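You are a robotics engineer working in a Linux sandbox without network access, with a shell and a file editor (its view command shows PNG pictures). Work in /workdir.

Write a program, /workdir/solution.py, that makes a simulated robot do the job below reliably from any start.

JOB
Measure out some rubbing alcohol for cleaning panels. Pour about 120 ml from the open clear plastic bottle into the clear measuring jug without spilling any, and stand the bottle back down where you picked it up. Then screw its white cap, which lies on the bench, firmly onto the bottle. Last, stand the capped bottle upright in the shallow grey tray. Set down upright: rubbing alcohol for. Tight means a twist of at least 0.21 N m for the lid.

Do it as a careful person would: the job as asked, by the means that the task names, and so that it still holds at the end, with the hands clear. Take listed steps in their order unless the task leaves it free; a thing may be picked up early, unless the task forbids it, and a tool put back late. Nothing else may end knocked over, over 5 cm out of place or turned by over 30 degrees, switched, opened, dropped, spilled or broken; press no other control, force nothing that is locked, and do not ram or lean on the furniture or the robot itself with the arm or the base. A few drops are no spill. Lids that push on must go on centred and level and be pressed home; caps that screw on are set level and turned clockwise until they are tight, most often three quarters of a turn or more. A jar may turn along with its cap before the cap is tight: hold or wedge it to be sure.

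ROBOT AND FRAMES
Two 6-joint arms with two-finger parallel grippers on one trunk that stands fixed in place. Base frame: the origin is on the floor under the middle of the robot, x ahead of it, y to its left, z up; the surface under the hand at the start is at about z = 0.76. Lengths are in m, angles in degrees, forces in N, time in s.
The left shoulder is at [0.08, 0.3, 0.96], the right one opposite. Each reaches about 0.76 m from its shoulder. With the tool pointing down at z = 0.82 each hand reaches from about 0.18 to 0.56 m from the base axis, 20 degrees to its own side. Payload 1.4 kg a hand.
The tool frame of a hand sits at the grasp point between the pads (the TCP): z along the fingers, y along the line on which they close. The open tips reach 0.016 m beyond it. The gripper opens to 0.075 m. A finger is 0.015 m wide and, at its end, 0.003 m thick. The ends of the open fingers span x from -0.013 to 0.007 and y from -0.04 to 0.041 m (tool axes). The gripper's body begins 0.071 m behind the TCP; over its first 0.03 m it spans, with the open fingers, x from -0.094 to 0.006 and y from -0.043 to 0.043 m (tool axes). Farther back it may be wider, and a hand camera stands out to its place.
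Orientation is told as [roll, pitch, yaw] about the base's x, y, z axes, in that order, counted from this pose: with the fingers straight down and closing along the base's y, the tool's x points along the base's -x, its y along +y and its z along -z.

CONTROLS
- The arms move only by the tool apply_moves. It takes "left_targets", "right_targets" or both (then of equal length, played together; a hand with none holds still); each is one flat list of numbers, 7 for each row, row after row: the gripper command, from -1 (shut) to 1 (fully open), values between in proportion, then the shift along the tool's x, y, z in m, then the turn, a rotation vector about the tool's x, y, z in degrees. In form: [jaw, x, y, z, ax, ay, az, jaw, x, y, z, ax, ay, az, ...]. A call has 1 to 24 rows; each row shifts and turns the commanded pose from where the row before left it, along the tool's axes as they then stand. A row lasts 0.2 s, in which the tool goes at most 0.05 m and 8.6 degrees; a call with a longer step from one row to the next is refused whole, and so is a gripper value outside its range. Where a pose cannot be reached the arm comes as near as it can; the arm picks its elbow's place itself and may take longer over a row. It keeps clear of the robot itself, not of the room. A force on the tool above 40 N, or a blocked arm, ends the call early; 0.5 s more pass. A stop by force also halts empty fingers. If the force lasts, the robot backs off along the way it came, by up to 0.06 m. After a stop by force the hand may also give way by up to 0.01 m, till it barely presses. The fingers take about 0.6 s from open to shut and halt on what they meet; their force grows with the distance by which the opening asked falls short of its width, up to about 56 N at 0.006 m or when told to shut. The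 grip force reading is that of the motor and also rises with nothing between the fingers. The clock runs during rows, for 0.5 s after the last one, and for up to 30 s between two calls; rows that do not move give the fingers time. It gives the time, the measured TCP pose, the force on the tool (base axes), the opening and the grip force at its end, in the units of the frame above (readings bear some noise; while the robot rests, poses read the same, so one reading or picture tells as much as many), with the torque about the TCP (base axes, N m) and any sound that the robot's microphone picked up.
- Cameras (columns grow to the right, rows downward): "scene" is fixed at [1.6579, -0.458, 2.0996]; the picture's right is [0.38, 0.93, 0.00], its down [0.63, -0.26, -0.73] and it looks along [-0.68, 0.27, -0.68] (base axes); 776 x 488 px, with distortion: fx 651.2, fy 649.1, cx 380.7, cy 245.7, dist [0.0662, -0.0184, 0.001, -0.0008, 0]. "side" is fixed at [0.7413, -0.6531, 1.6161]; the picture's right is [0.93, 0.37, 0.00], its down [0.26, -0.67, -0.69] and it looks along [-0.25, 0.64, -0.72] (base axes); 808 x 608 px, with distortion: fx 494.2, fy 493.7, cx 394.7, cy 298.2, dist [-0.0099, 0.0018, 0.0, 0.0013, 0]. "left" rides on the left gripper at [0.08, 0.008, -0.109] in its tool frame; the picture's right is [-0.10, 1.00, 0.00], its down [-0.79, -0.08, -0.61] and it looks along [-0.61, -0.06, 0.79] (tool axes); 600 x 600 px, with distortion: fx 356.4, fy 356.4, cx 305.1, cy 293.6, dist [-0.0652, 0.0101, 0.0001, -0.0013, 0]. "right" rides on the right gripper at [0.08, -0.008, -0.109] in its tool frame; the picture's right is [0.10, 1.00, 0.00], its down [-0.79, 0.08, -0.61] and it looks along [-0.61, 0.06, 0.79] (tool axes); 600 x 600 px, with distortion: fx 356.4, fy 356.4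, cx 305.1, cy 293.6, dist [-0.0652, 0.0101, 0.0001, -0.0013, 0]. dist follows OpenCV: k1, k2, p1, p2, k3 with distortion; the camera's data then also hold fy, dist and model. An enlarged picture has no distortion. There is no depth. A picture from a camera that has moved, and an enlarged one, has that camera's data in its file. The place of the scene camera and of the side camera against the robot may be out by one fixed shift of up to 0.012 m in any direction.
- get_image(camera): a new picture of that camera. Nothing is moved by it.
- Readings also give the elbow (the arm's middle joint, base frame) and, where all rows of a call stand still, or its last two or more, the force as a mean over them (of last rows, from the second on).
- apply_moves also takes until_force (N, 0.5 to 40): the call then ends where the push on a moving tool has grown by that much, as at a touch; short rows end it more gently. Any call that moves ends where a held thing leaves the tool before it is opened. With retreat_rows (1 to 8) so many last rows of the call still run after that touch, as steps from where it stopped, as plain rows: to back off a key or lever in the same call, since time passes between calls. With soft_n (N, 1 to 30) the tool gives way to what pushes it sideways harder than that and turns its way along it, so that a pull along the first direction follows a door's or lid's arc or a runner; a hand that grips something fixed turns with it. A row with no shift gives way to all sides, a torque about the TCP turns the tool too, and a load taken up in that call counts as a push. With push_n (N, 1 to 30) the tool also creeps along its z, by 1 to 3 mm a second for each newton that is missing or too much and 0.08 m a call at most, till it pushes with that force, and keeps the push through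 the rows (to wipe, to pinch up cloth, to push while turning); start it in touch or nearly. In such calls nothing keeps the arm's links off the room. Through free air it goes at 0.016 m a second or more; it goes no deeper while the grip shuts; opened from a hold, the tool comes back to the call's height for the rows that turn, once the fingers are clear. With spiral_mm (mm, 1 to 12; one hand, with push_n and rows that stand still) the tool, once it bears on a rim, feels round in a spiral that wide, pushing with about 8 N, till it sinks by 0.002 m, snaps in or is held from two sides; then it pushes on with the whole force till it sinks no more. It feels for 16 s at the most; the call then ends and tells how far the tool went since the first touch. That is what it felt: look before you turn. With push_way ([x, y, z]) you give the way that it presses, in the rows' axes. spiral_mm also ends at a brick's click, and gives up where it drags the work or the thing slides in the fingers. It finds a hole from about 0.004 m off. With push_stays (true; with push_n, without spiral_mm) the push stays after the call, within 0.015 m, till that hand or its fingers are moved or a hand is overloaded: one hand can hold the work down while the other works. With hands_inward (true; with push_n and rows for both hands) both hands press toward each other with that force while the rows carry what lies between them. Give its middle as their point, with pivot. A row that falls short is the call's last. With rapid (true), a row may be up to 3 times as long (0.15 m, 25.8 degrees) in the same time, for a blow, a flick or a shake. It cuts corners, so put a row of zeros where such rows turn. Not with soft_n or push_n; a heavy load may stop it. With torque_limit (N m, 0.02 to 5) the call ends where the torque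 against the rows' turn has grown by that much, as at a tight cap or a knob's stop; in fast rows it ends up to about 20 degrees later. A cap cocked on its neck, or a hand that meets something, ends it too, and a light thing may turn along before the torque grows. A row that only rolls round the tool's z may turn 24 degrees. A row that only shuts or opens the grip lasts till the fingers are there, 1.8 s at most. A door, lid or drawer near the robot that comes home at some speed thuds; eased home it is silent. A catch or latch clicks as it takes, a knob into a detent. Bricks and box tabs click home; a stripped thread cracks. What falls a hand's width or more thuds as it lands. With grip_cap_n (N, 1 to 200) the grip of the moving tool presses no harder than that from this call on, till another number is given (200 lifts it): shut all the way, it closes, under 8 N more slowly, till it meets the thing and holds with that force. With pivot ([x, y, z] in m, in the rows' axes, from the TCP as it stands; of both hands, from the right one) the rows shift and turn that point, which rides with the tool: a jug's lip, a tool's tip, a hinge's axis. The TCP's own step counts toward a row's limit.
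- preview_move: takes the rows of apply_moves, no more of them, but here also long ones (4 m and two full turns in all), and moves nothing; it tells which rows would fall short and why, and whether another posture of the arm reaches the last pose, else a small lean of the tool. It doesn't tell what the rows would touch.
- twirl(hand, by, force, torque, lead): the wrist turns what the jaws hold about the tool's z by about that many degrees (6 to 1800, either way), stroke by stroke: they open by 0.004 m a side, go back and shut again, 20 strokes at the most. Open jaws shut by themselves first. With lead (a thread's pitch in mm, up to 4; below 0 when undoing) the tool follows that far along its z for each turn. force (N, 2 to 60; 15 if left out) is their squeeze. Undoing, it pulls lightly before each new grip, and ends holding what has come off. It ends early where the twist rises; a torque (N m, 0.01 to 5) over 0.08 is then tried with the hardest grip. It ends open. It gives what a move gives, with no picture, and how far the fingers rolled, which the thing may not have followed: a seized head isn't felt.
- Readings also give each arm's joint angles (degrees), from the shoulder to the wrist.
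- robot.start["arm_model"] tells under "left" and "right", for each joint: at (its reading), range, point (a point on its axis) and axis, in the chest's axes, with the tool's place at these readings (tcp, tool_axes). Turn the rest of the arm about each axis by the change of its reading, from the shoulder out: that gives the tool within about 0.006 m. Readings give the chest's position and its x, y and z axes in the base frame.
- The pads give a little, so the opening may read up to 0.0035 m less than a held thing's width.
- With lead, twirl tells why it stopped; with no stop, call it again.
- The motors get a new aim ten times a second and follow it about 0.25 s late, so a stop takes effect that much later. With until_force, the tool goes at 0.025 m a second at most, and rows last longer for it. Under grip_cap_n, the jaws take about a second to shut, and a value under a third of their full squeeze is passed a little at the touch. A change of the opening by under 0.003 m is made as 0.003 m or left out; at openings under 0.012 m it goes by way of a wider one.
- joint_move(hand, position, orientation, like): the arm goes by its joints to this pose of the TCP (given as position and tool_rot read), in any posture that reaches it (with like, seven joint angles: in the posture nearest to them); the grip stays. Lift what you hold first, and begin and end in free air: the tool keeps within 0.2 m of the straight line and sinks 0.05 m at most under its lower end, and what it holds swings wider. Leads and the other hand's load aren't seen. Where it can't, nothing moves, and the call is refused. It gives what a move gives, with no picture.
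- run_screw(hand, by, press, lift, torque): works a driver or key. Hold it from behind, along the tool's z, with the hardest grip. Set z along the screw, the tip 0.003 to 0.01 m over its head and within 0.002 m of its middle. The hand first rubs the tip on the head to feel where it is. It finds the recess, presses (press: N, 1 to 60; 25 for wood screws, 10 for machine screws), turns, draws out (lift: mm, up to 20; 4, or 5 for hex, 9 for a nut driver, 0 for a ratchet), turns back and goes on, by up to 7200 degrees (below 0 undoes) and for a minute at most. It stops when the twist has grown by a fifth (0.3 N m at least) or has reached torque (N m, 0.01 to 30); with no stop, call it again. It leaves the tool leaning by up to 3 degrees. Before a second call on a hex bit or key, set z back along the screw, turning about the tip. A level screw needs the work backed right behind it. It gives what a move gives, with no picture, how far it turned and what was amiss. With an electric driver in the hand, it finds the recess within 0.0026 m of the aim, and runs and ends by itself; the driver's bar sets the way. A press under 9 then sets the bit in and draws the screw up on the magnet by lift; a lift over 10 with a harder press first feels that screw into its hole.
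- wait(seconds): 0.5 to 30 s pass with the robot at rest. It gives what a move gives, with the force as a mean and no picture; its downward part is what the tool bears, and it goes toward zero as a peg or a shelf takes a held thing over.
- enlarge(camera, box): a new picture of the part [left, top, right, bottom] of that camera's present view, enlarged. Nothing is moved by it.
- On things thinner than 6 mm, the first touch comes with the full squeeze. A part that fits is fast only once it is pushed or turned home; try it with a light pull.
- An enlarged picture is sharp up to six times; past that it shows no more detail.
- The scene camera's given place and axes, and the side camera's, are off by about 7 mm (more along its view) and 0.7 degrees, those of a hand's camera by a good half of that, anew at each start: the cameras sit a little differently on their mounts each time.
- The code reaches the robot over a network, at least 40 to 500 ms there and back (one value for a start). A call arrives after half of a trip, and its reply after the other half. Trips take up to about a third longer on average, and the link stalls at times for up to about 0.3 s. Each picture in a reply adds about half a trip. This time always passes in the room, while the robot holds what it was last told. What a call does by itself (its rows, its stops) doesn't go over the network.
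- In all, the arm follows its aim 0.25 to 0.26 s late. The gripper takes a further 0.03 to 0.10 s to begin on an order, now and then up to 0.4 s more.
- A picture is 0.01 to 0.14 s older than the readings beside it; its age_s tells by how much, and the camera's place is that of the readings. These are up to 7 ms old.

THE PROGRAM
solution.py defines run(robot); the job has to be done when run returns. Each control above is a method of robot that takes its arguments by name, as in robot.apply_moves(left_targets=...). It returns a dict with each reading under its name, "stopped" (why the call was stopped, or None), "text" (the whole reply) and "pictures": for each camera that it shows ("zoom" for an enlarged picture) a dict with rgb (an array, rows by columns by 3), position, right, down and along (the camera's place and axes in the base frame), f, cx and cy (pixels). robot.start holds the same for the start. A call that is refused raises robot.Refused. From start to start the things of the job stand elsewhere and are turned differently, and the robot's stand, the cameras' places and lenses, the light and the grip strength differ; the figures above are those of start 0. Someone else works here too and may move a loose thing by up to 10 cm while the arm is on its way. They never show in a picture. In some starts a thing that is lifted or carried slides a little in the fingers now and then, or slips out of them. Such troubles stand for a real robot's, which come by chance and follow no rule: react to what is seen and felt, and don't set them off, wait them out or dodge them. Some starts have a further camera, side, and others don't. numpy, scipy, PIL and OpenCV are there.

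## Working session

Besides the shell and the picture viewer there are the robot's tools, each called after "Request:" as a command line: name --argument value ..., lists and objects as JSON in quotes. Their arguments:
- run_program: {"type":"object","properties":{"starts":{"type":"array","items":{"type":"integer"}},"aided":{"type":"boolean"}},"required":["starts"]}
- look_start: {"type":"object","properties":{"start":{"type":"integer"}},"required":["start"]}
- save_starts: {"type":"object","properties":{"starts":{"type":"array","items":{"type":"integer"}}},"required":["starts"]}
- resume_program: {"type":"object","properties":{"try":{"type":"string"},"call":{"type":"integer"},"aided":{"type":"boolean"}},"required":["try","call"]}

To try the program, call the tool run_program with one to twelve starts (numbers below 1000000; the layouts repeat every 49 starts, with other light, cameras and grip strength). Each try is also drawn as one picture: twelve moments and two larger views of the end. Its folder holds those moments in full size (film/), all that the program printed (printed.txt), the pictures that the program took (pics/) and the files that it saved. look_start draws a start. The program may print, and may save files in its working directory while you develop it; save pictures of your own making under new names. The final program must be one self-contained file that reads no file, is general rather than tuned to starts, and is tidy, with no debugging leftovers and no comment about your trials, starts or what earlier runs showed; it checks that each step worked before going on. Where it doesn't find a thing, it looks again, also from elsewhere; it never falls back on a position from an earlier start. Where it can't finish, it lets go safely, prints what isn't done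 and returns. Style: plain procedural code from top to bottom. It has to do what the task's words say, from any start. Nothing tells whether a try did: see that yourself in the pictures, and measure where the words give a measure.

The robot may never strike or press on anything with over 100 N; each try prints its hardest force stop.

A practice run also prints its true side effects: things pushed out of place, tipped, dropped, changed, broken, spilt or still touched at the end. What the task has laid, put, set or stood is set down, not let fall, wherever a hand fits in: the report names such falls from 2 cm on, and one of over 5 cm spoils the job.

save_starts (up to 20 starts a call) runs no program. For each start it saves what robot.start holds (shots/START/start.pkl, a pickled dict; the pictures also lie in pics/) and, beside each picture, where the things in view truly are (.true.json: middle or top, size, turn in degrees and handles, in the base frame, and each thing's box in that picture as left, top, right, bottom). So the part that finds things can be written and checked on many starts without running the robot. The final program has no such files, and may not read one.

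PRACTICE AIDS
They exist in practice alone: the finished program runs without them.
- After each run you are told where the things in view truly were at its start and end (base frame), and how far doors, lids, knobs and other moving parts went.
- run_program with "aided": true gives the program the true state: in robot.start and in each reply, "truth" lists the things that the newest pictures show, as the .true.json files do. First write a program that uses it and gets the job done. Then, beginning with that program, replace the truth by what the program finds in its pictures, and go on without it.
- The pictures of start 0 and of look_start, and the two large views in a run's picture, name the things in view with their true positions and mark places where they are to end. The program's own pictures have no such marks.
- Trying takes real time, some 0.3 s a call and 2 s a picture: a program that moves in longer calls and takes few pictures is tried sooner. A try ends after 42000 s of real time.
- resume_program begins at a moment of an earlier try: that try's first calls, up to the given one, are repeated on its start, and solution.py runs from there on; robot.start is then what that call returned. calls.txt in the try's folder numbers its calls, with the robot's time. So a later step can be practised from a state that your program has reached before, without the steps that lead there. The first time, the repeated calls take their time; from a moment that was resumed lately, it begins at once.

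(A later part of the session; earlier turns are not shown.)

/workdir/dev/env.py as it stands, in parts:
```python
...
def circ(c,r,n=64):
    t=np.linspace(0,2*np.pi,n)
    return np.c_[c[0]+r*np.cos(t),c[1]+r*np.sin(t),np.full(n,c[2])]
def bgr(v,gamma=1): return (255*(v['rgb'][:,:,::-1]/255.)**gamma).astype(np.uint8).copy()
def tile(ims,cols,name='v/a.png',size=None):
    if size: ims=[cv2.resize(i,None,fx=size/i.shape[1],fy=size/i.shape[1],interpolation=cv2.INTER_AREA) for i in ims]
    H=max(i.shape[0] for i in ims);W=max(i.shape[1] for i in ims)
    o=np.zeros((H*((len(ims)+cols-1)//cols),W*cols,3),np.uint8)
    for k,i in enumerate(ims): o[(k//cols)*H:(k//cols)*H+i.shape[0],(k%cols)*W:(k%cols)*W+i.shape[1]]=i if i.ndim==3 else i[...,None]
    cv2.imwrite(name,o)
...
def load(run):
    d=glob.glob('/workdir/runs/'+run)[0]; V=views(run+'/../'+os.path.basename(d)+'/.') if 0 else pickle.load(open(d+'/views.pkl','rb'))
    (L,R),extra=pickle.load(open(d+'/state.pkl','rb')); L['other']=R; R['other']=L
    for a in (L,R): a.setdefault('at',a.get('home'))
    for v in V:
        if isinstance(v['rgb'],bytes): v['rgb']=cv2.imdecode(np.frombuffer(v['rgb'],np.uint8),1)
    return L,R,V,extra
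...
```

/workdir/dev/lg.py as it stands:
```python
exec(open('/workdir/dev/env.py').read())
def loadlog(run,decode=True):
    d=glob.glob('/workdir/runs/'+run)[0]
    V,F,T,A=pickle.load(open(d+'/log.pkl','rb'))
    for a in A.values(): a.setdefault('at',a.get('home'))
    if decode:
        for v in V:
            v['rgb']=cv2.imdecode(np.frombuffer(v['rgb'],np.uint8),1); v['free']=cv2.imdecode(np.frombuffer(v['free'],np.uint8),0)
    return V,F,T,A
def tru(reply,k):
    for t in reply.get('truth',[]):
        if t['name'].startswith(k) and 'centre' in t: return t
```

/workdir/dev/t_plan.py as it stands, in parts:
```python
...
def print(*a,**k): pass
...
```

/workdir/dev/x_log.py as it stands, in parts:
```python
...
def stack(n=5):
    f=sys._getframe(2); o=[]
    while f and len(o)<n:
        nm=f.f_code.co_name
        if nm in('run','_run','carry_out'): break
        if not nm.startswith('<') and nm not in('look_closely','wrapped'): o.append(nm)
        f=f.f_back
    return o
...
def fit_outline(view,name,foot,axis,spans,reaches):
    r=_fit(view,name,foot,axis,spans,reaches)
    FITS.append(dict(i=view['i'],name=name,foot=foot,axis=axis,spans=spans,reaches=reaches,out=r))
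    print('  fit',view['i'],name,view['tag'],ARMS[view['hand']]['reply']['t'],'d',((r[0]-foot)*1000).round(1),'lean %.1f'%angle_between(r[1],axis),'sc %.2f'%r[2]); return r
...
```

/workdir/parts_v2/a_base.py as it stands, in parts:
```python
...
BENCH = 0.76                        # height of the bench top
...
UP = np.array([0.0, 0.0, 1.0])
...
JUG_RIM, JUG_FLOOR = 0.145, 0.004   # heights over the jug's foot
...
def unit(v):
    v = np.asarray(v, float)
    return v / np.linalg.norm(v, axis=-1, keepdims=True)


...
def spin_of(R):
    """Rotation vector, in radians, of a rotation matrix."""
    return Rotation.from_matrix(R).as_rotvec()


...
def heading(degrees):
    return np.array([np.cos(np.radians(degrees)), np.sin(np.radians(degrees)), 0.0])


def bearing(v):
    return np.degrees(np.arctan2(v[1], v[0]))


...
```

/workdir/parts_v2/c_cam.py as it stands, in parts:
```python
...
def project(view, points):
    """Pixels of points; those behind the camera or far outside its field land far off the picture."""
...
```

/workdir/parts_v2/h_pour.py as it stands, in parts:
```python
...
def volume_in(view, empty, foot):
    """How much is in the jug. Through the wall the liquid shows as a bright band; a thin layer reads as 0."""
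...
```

View /workdir/v/a.png

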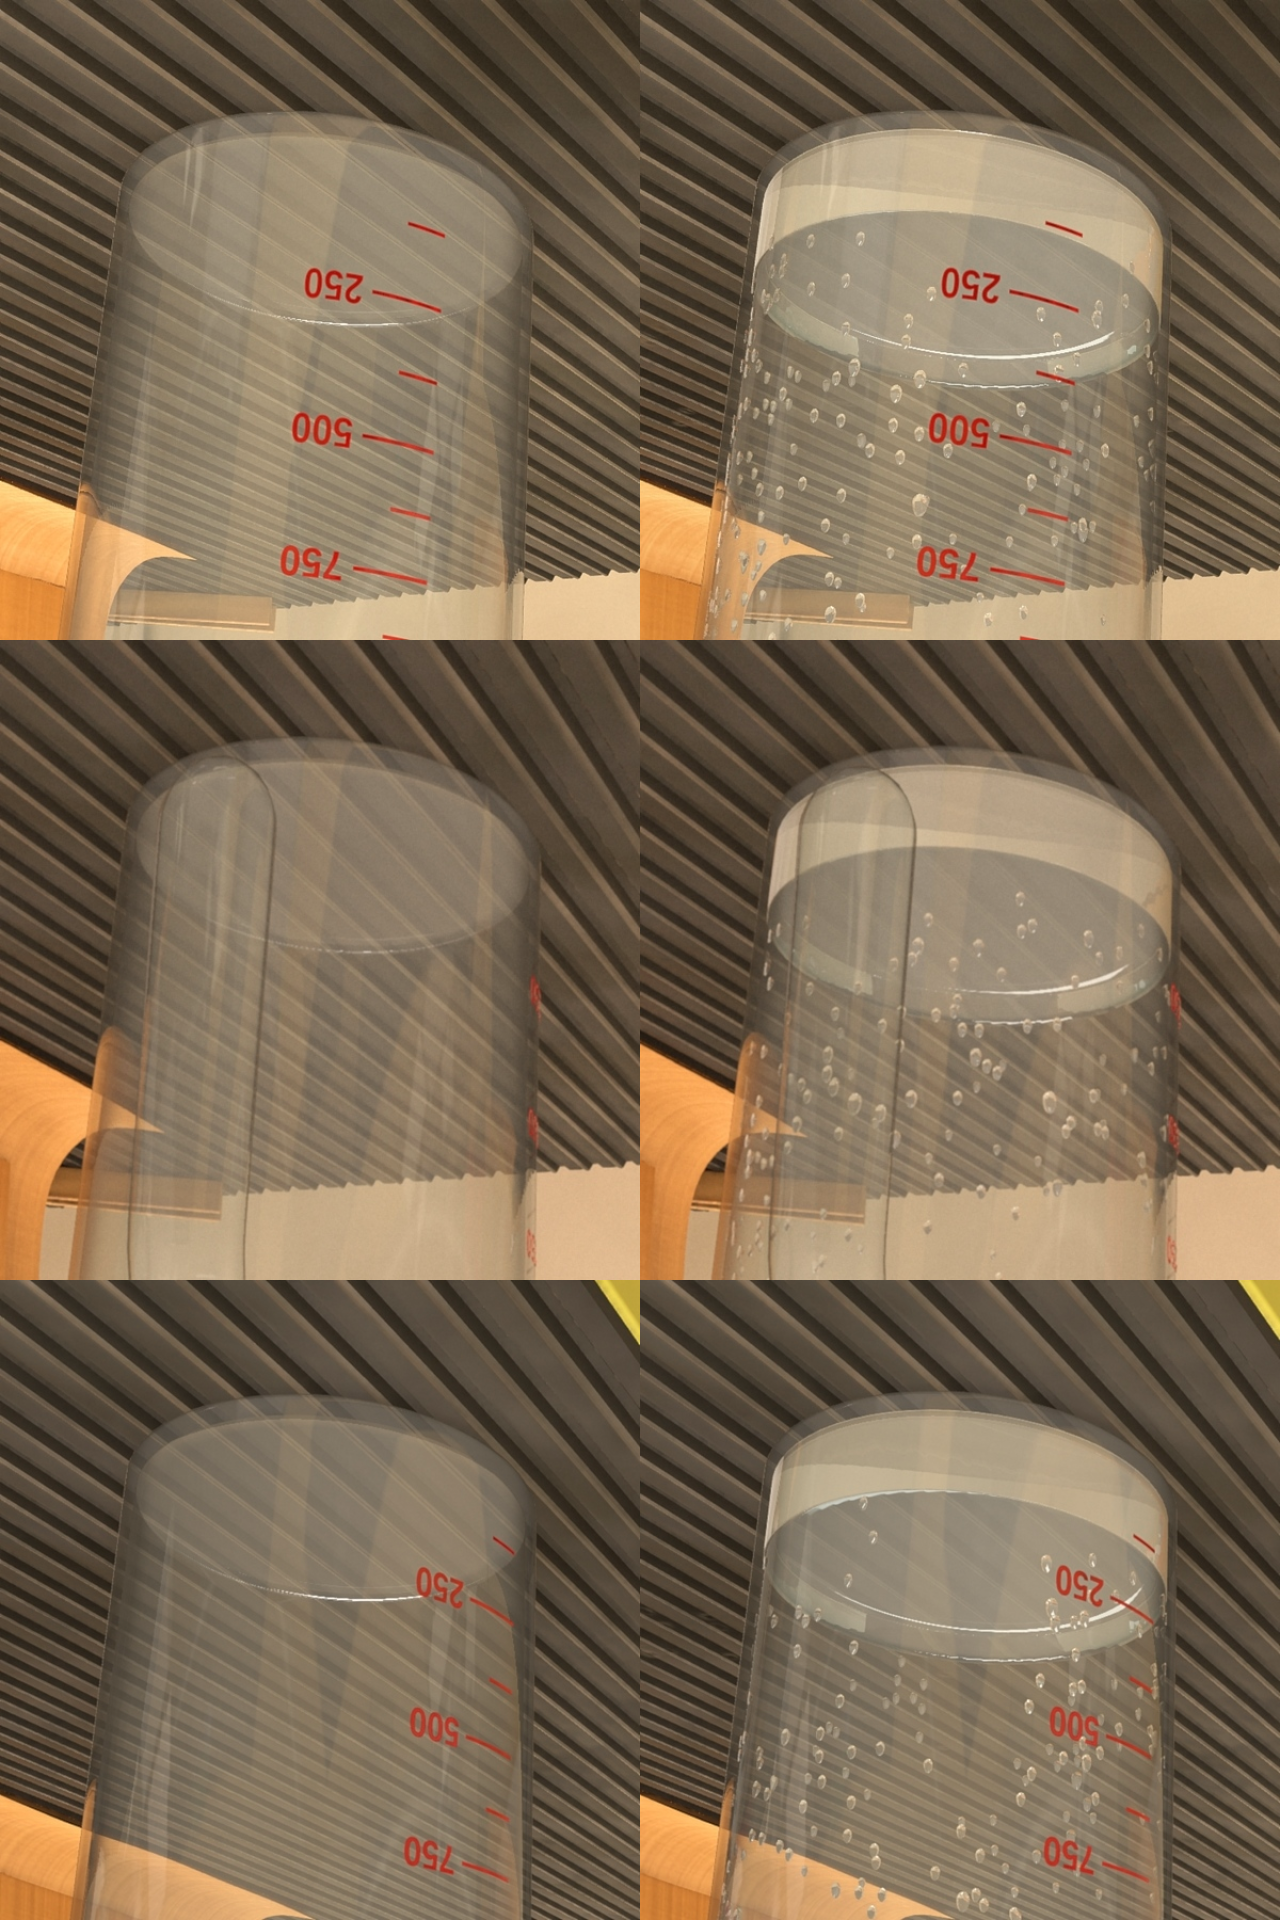

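```bash
cd /workdir && cat > /tmp/t.py <<'E'
exec(open('/workdir/dev/lg.py').read())
def unroll(view,foot,dr=0,lo=-.008,hi=.05,a0=-70,a1=70):
    depth,angle=np.mgrid[lo:hi:.000125,a0:a1:560j]
    radius,angle=0.048+dr+0.0735*depth,np.radians(angle+bearing(view["C"]-foot))
    P=foot+np.stack([radius*np.cos(angle),radius*np.sin(angle),JUG_FLOOR+depth],-1)
    im=cv2.remap(view['rgb'],project(view,P).astype(np.float32),None,cv2.INTER_CUBIC)[:,:,::-1].copy()
    for d in (0,.0166,.0328):
        y=int(round((d-lo)/.000125)); im[y,::8]=(0,255,0); im[y,1::8]=(0,255,0)
    return im[::-1].copy()
ims=[]
for s in (109,113,116):
    e,G=pickle.load(open(f'v/g_019_start{s}.pkl','rb'))
    old=G[0]['gauge'][1]
    t=e['truth']['mea']; tf=np.r_[t['centre'][:2],BENCH]-.014*heading(t['yaw'])
    foot,_,sc=fit_outline(e,'jug foot',np.r_[old[:2],BENCH],UP,[0.005,0.008,0.003,0,0],[0.002,0.002,0.0015,0.001,0.001])
    print(s,old,foot,tf,sc,'old',volume_in(G[-1],e,old),'new',volume_in(G[-1],e,foot), G[-1]['C']-e['C'], np.degrees(spin_of(G[-1]['A']@e['A'].T)))
    ims+=[unroll(e,foot),unroll(G[-1],foot),unroll(G[-1],foot,.002)]
tile(ims,3)
E
python3 /tmp/t.py
```

```text
109 [0.5758 0.2774 0.761 ] [0.5718 0.2744 0.7636] [0.574  0.2767 0.76  ] 0.2700278903346467 old 119.63598062875073 new 117.73632598529262 [-0.0004 -0.0001 -0.0013] [-0.1236  0.0822 -0.0071]
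113 [0.4993 0.4152 0.7604] [0.4969 0.4145 0.7613] [0.4991 0.4144 0.76  ] 0.20786061395398944 old 123.43955294021714 new 125.34347141463302 [ 0.0001  0.0015 -0.0017] [ 0.0692  0.0123 -0.0678]
116 [0.3932 0.1729 0.7626] [0.3939 0.175  0.7614] [0.3928 0.177  0.76  ] 0.21956478028556928 old 119.63598062875073 new 119.63598062875073 [-0.0003 -0.0002 -0.0003] [ 0.0302 -0.0183 -0.0242]
```

View /workdir/v/a.png

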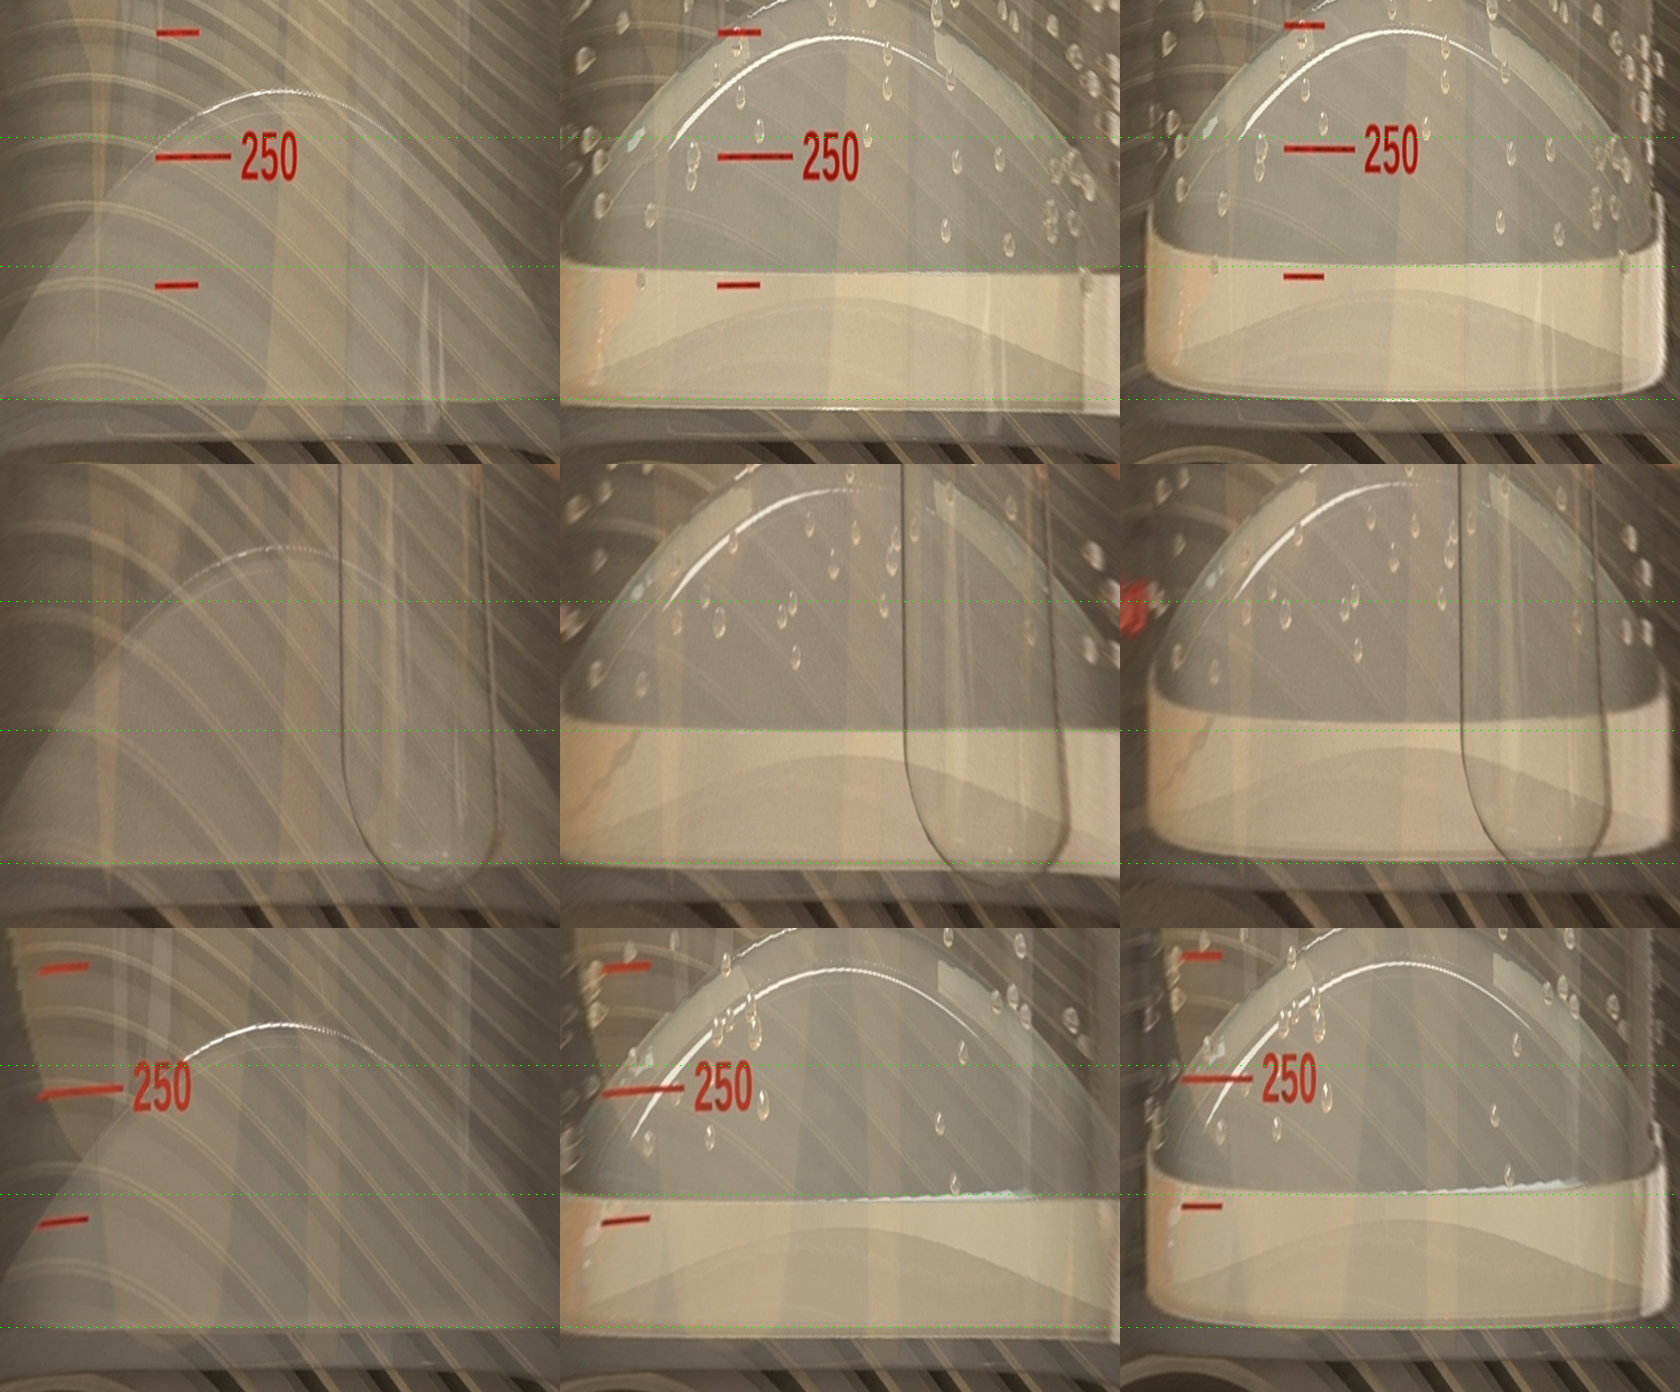

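```bash
cd /workdir && for s in 113 116; do grep "  jug\|tilt_bottle" runs/019_start$s/log.txt | cut -c1-75 | tr '\n' '|' | sed 's/  jug//g; s/|tilt_bottle l/\n/g'; echo; done; ls runs/019_start113/film runs/019_start116/film runs/019_start109/pics | head -70 | tr '\n' ' '; ls runs | head -30 | tr '\n' ' '
```

```text
tilt_bottle l t 130.6 (751) 60 -> 57.9 R[0.48  0.454 0.997]/58/27 L[0.43  0| 16 0.0| 17 0.0| 18 0.0
 t 179.7 (1265) 92 -> 91.0 R[0.462 0.489 0.968]/90/29 L[0.43  | 19 190.9
 t 183.8 (1480) 50 -> 51.7 R[0.488 0.439 0.99 ]/50/27 L[0.43  | 20 39.2
 t 211.7 (1602) 89 -> 87.4 R[0.462 0.488 0.969]/86/28 L[0.43  | 21 41.1| 22 41.1
 t 275.1 (2018) 92 -> 91.4 R[0.461 0.49  0.96 ]/90/28 L[0.43  | 23 55.8| 24 52.1
 t 278.6 (2210) 94 -> 93.8 R[0.461 0.489 0.964]/92/28 L[0.43  | 25 65.1| 26 70.7
 t 282.1 (2381) 96 -> 96.9 R[0.459 0.489 0.963]/95/29 L[0.43  | 27 93.2| 28 91.3
 t 285.4 (2525) 99 -> 98.8 R[0.461 0.488 0.971]/97/29 L[0.43  | 29 140.6
 t 293.1 (2972) 50 -> 51.7 R[0.49  0.44  0.994]/49/25 L[0.43  | 30 123.4
 t 330.8 (3053) 0 -> 0.6 R[0.503 0.418 1.014]/4/27 L[0.43  0.0|
tilt_bottle l t 167.8 (1191) 60 -> 58.0 R[0.401 0.213 0.994]/59/-7 L[0.43  | 16 0.0| 17 0.0| 18 0.0
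 t 185.0 (1288) 92 -> 90.9 R[0.405 0.255 0.967]/91/-5 L[0.43  | 19 93.2| 20 83.8
 t 209.8 (2077) 94 -> 94.5 R[0.405 0.256 0.966]/95/-4 L[0.43  | 21 95.1| 22 104.5
 t 215.1 (2249) 50 -> 51.7 R[0.4   0.201 0.996]/52/-8 L[0.43  | 23 119.6
 t 224.0 (2279) 0 -> 0.4 R[0.399 0.176 1.017]/1/-9 L[0.43  0.0|
runs/019_start109/pics: 000_left.json 000_left.png 000_right.json 000_right.png 000_scene.json 000_scene.png 000_side.json 000_side.png 005_left.json 005_left.png 007_left.json 007_left.png 010_left.json 010_left.png 012_left.json 012_left.png 016_right.json 016_right.png 018_right.json 018_right.png 021_right.json 021_right.png 023_right.json 023_right.png 028_left.json 028_left.png 033_left.json 033_left.png 040_left.json 040_left.png 047_left.json 047_left.png 056_right.json 056_right.png 058_left.json 058_left.png 060_left.json 060_left.png 064_zoom.json 064_zoom.png 066_zoom.json 066_zoom.png 067_zoom.json 067_zoom.png 068_zoom.json 068_zoom.png 072_zoom.json 072_zoom.png 073_zoom.json 073_zoom.png 075_zoom.json 075_zoom.png 077_zoom.json 077_zoom.png 078_zoom.json 078_zoom.png 081_zoom.json 081_zoom.png 091_left.json 091_left.png 101_left.json 101_left.png 105_right.json 105_right.png 109_right.json 109_right.png 114_right.json 114_right.png 118_right.json 004_start0 005_start0 005_start3 006_start0 007_start0 008_start2 009_start0 010_start0 011_start7 012_start0 013_start1 013_start10 013_start11 013_start19 013_start22 013_start31 013_start35 013_start4 013_start40 013_start46 013_start56 013_start57 014_start1 014_start11 014_start35 014_start40 015_start0 015_start1 015_start22 016_start0 
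```

```bash
cd /workdir && cat > /tmp/t.py <<'E'
exec(open('/workdir/dev/lg.py').read())
ims=[]
for s in (113,116):
    e,G=pickle.load(open(f'v/g_019_start{s}.pkl','rb'))
    ims+=[bgr(v) for v in G[:-1]]
tile(ims,5,size=380)
E
python3 /tmp/t.py
```

```text
(no output)
```

View /workdir/v/a.png

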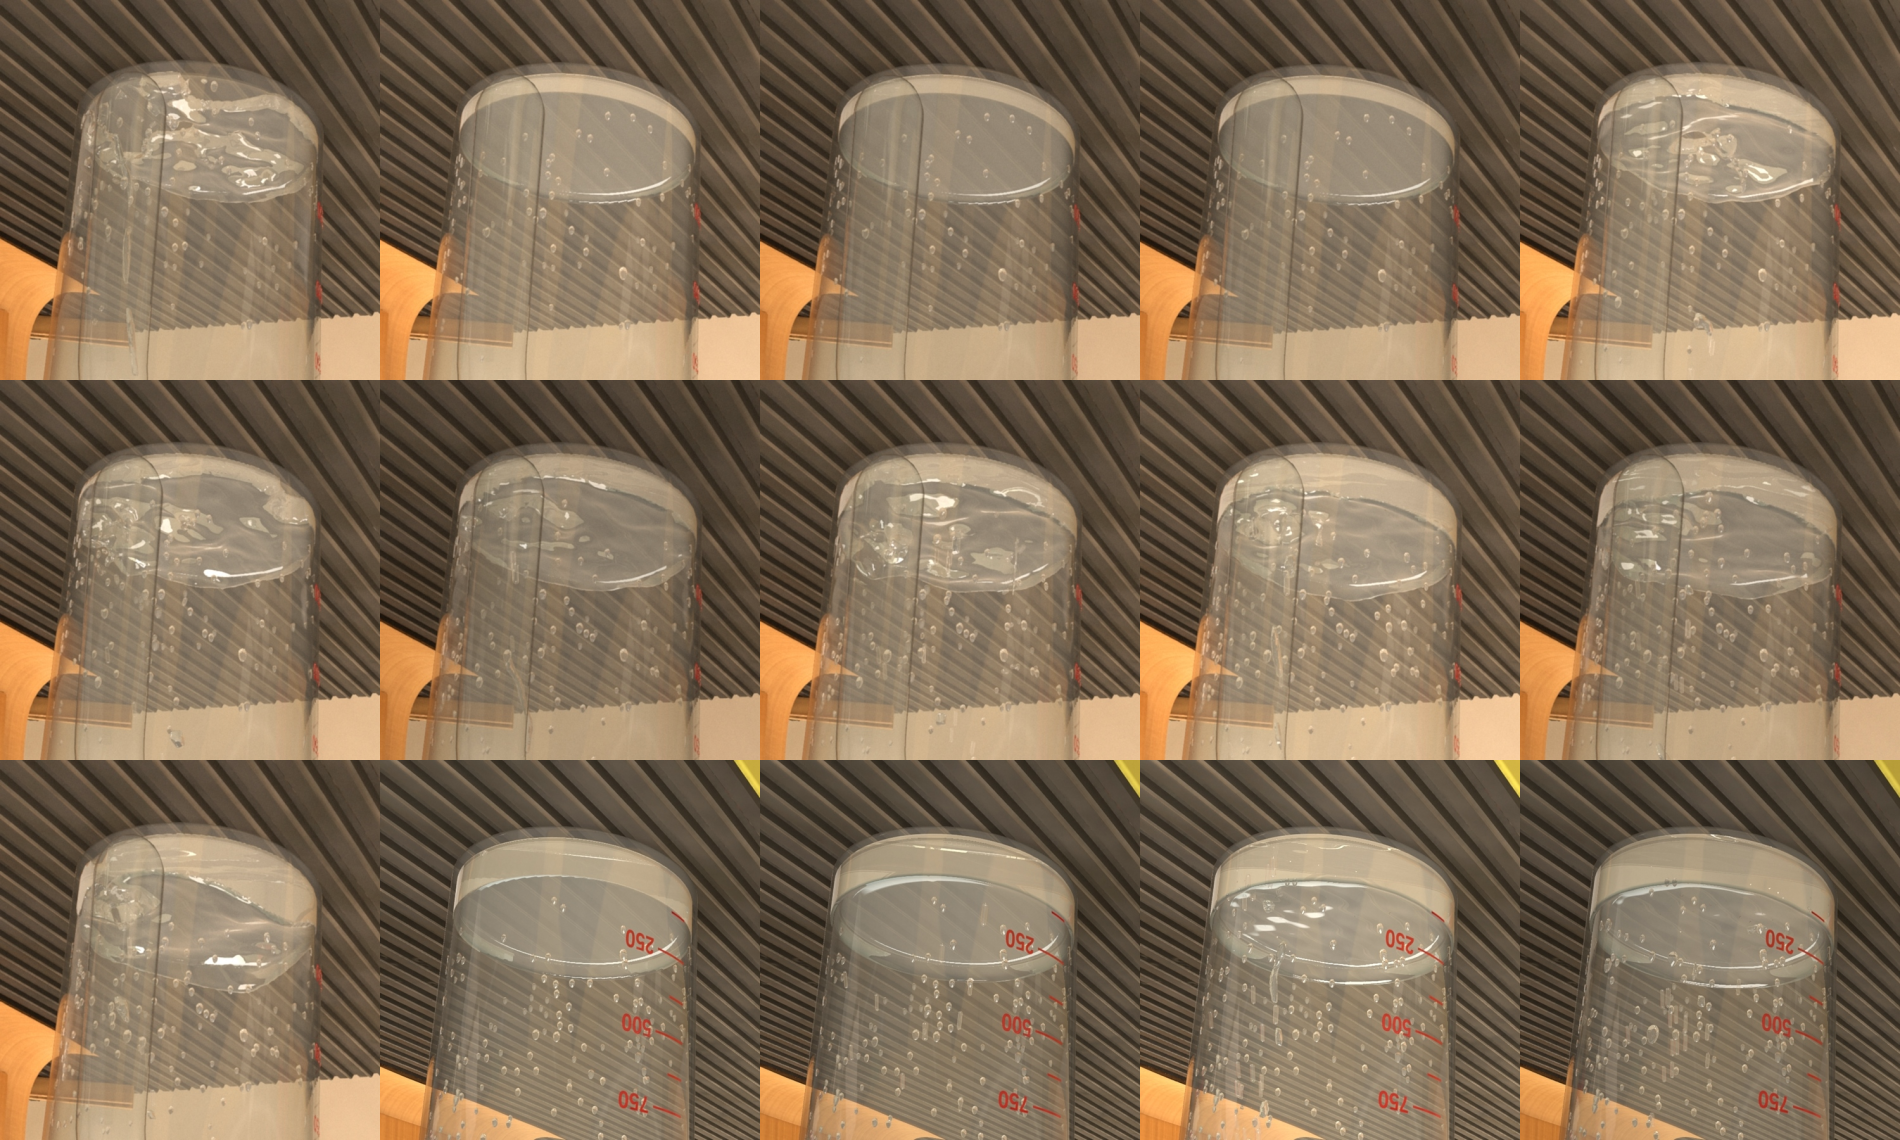

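```bash
cd /workdir && cat > /tmp/t.py <<'E'
exec(open('/workdir/dev/lg.py').read())
ims=[]
for s in (109,113,116):
    V,F,T,A=loadlog(f'019_start{s}')
    e=V[15]; t=e['truth']['mea']; tf=np.r_[t['centre'][:2],BENCH]-.014*heading(t['yaw'])
    last=max(v['i'] for v in V if 'look_at_jug' in v['tag'])
    rub=V[last-1]['truth']['rub']; d=tf-np.r_[rub['centre'][:2],BENCH]; print(s,tf,rub['centre'],bearing(d))
    best=[]
    for v in V[last+1:]:
        if v['f']>400: continue
        uv=project(v,circ(tf,.09)); ok=((uv>0)&(uv<600)).all(1).mean()
        best.append((ok/np.linalg.norm(v['C']-tf),v['i']))
    best.sort(reverse=True); print(best[:6],[V[i]['tag'] for _,i in best[:3]])
    for _,i in best[:3]:
        v=V[i]; a=unit(d); b=np.cross(UP,a)
        g=np.mgrid[-.16:.16:.0006,-.16:.16:.0006]
        P=tf+g[1][...,None]*a-g[0][...,None]*b
        ims.append(cv2.remap(bgr(v,.75),project(v,P).astype(np.float32),None,cv2.INTER_CUBIC))
    del V
tile(ims,3)
E
python3 /tmp/t.py
```

```text
109 [0.574  0.2767 0.76  ] [0.558, 0.361, 0.967] -79.24947958708964
[(np.float64(2.8088690235622944), 38), (np.float64(2.4865736093191506), 32), (np.float64(2.314884916165884), 42), (np.float64(2.3132463274739927), 37), (np.float64(2.0307830381138987), 31), (np.float64(0.8908348120990376), 27)] ['see_near<see_standing<take_hold<screw_cap', 'see_near<see_standing<let_go<set_down', 'see_near<see_standing<let_go<regroup']
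113 [0.4991 0.4144 0.76  ] [0.461, 0.488, 0.971] -62.63896818687442
[(np.float64(1.8054418849740173), 51), (np.float64(1.7661886243427833), 43), (np.float64(1.711555003314119), 52), (np.float64(1.7113193522117591), 37), (np.float64(1.6462452811746682), 46), (np.float64(1.4017619328580893), 50)] ['see_near<see_standing<let_go<set_down', 'see_near<see_standing<take_hold<screw_cap', 'look_at_bench<still_there<look_up<pick_up']
116 [0.3928 0.177  0.76  ] [0.405, 0.256, 0.966] -98.80824145210372
[(np.float64(2.243789076350159), 32), (np.float64(2.1477570462844024), 26), (np.float64(1.8590184553354947), 53), (np.float64(1.2544484625089394), 31), (np.float64(1.090500502326004), 30), (np.float64(0.8568428056355958), 54)] ['look_at_bench<still_there<look_up<pick_up', 'look_at_bench<still_there<look_up<pick_up', 'look_at_bench<still_there<look_up<pick_up']
```

View /workdir/v/a.png

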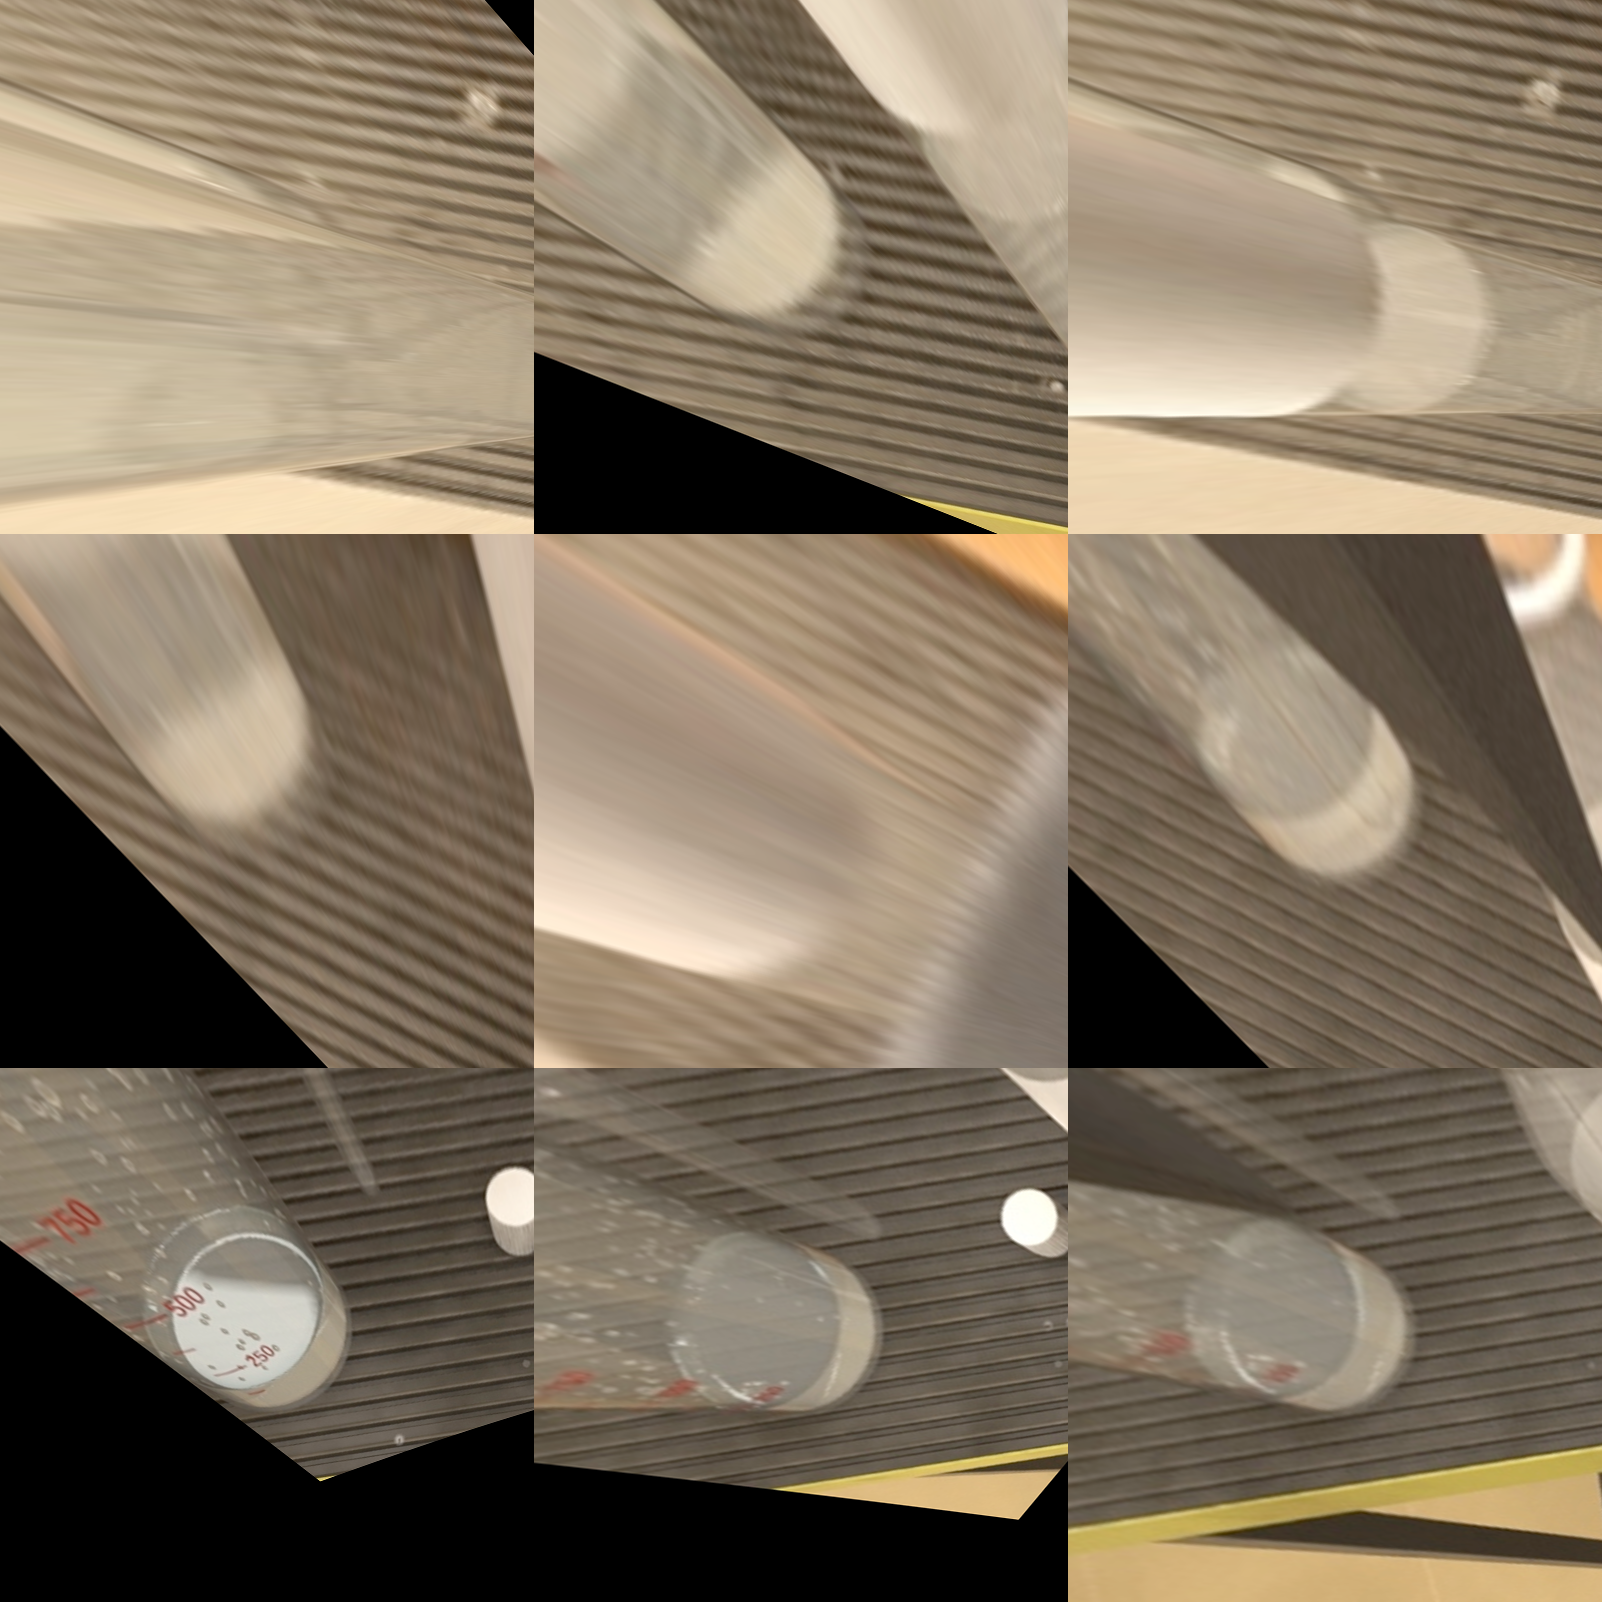

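```bash
cd /workdir && cat > /tmp/t.py <<'E'
exec(open('/workdir/dev/lg.py').read())
def unroll(view,foot,dr=0,lo=-.006,hi=.036,a0=-70,a1=70):
    depth,angle=np.mgrid[lo:hi:.00025,a0:a1:300j]
    radius,angle=0.048+dr+0.0735*depth,np.radians(angle+bearing(view["C"]-foot))
    P=foot+np.stack([radius*np.cos(angle),radius*np.sin(angle),JUG_FLOOR+depth],-1)
    return cv2.remap(view['rgb'],project(view,P).astype(np.float32),None,cv2.INTER_CUBIC)[::-1,:,::-1].copy()
ims=[]
for s in (109,113,116):
    e,G=pickle.load(open(f'v/g_019_start{s}.pkl','rb'))
    foot=G[0]['gauge'][1]
    for g in G:
        a=unroll(g,foot); d=np.log(a.mean(2)+12.)-np.log(unroll(e,foot).mean(2)+12.)
        ims.append(np.vstack([a,np.clip(100+d[...,None].repeat(3,2)*400,0,255).astype(np.uint8)]))
tile(ims,6)
E
python3 /tmp/t.py
```

```text
(no output)
```

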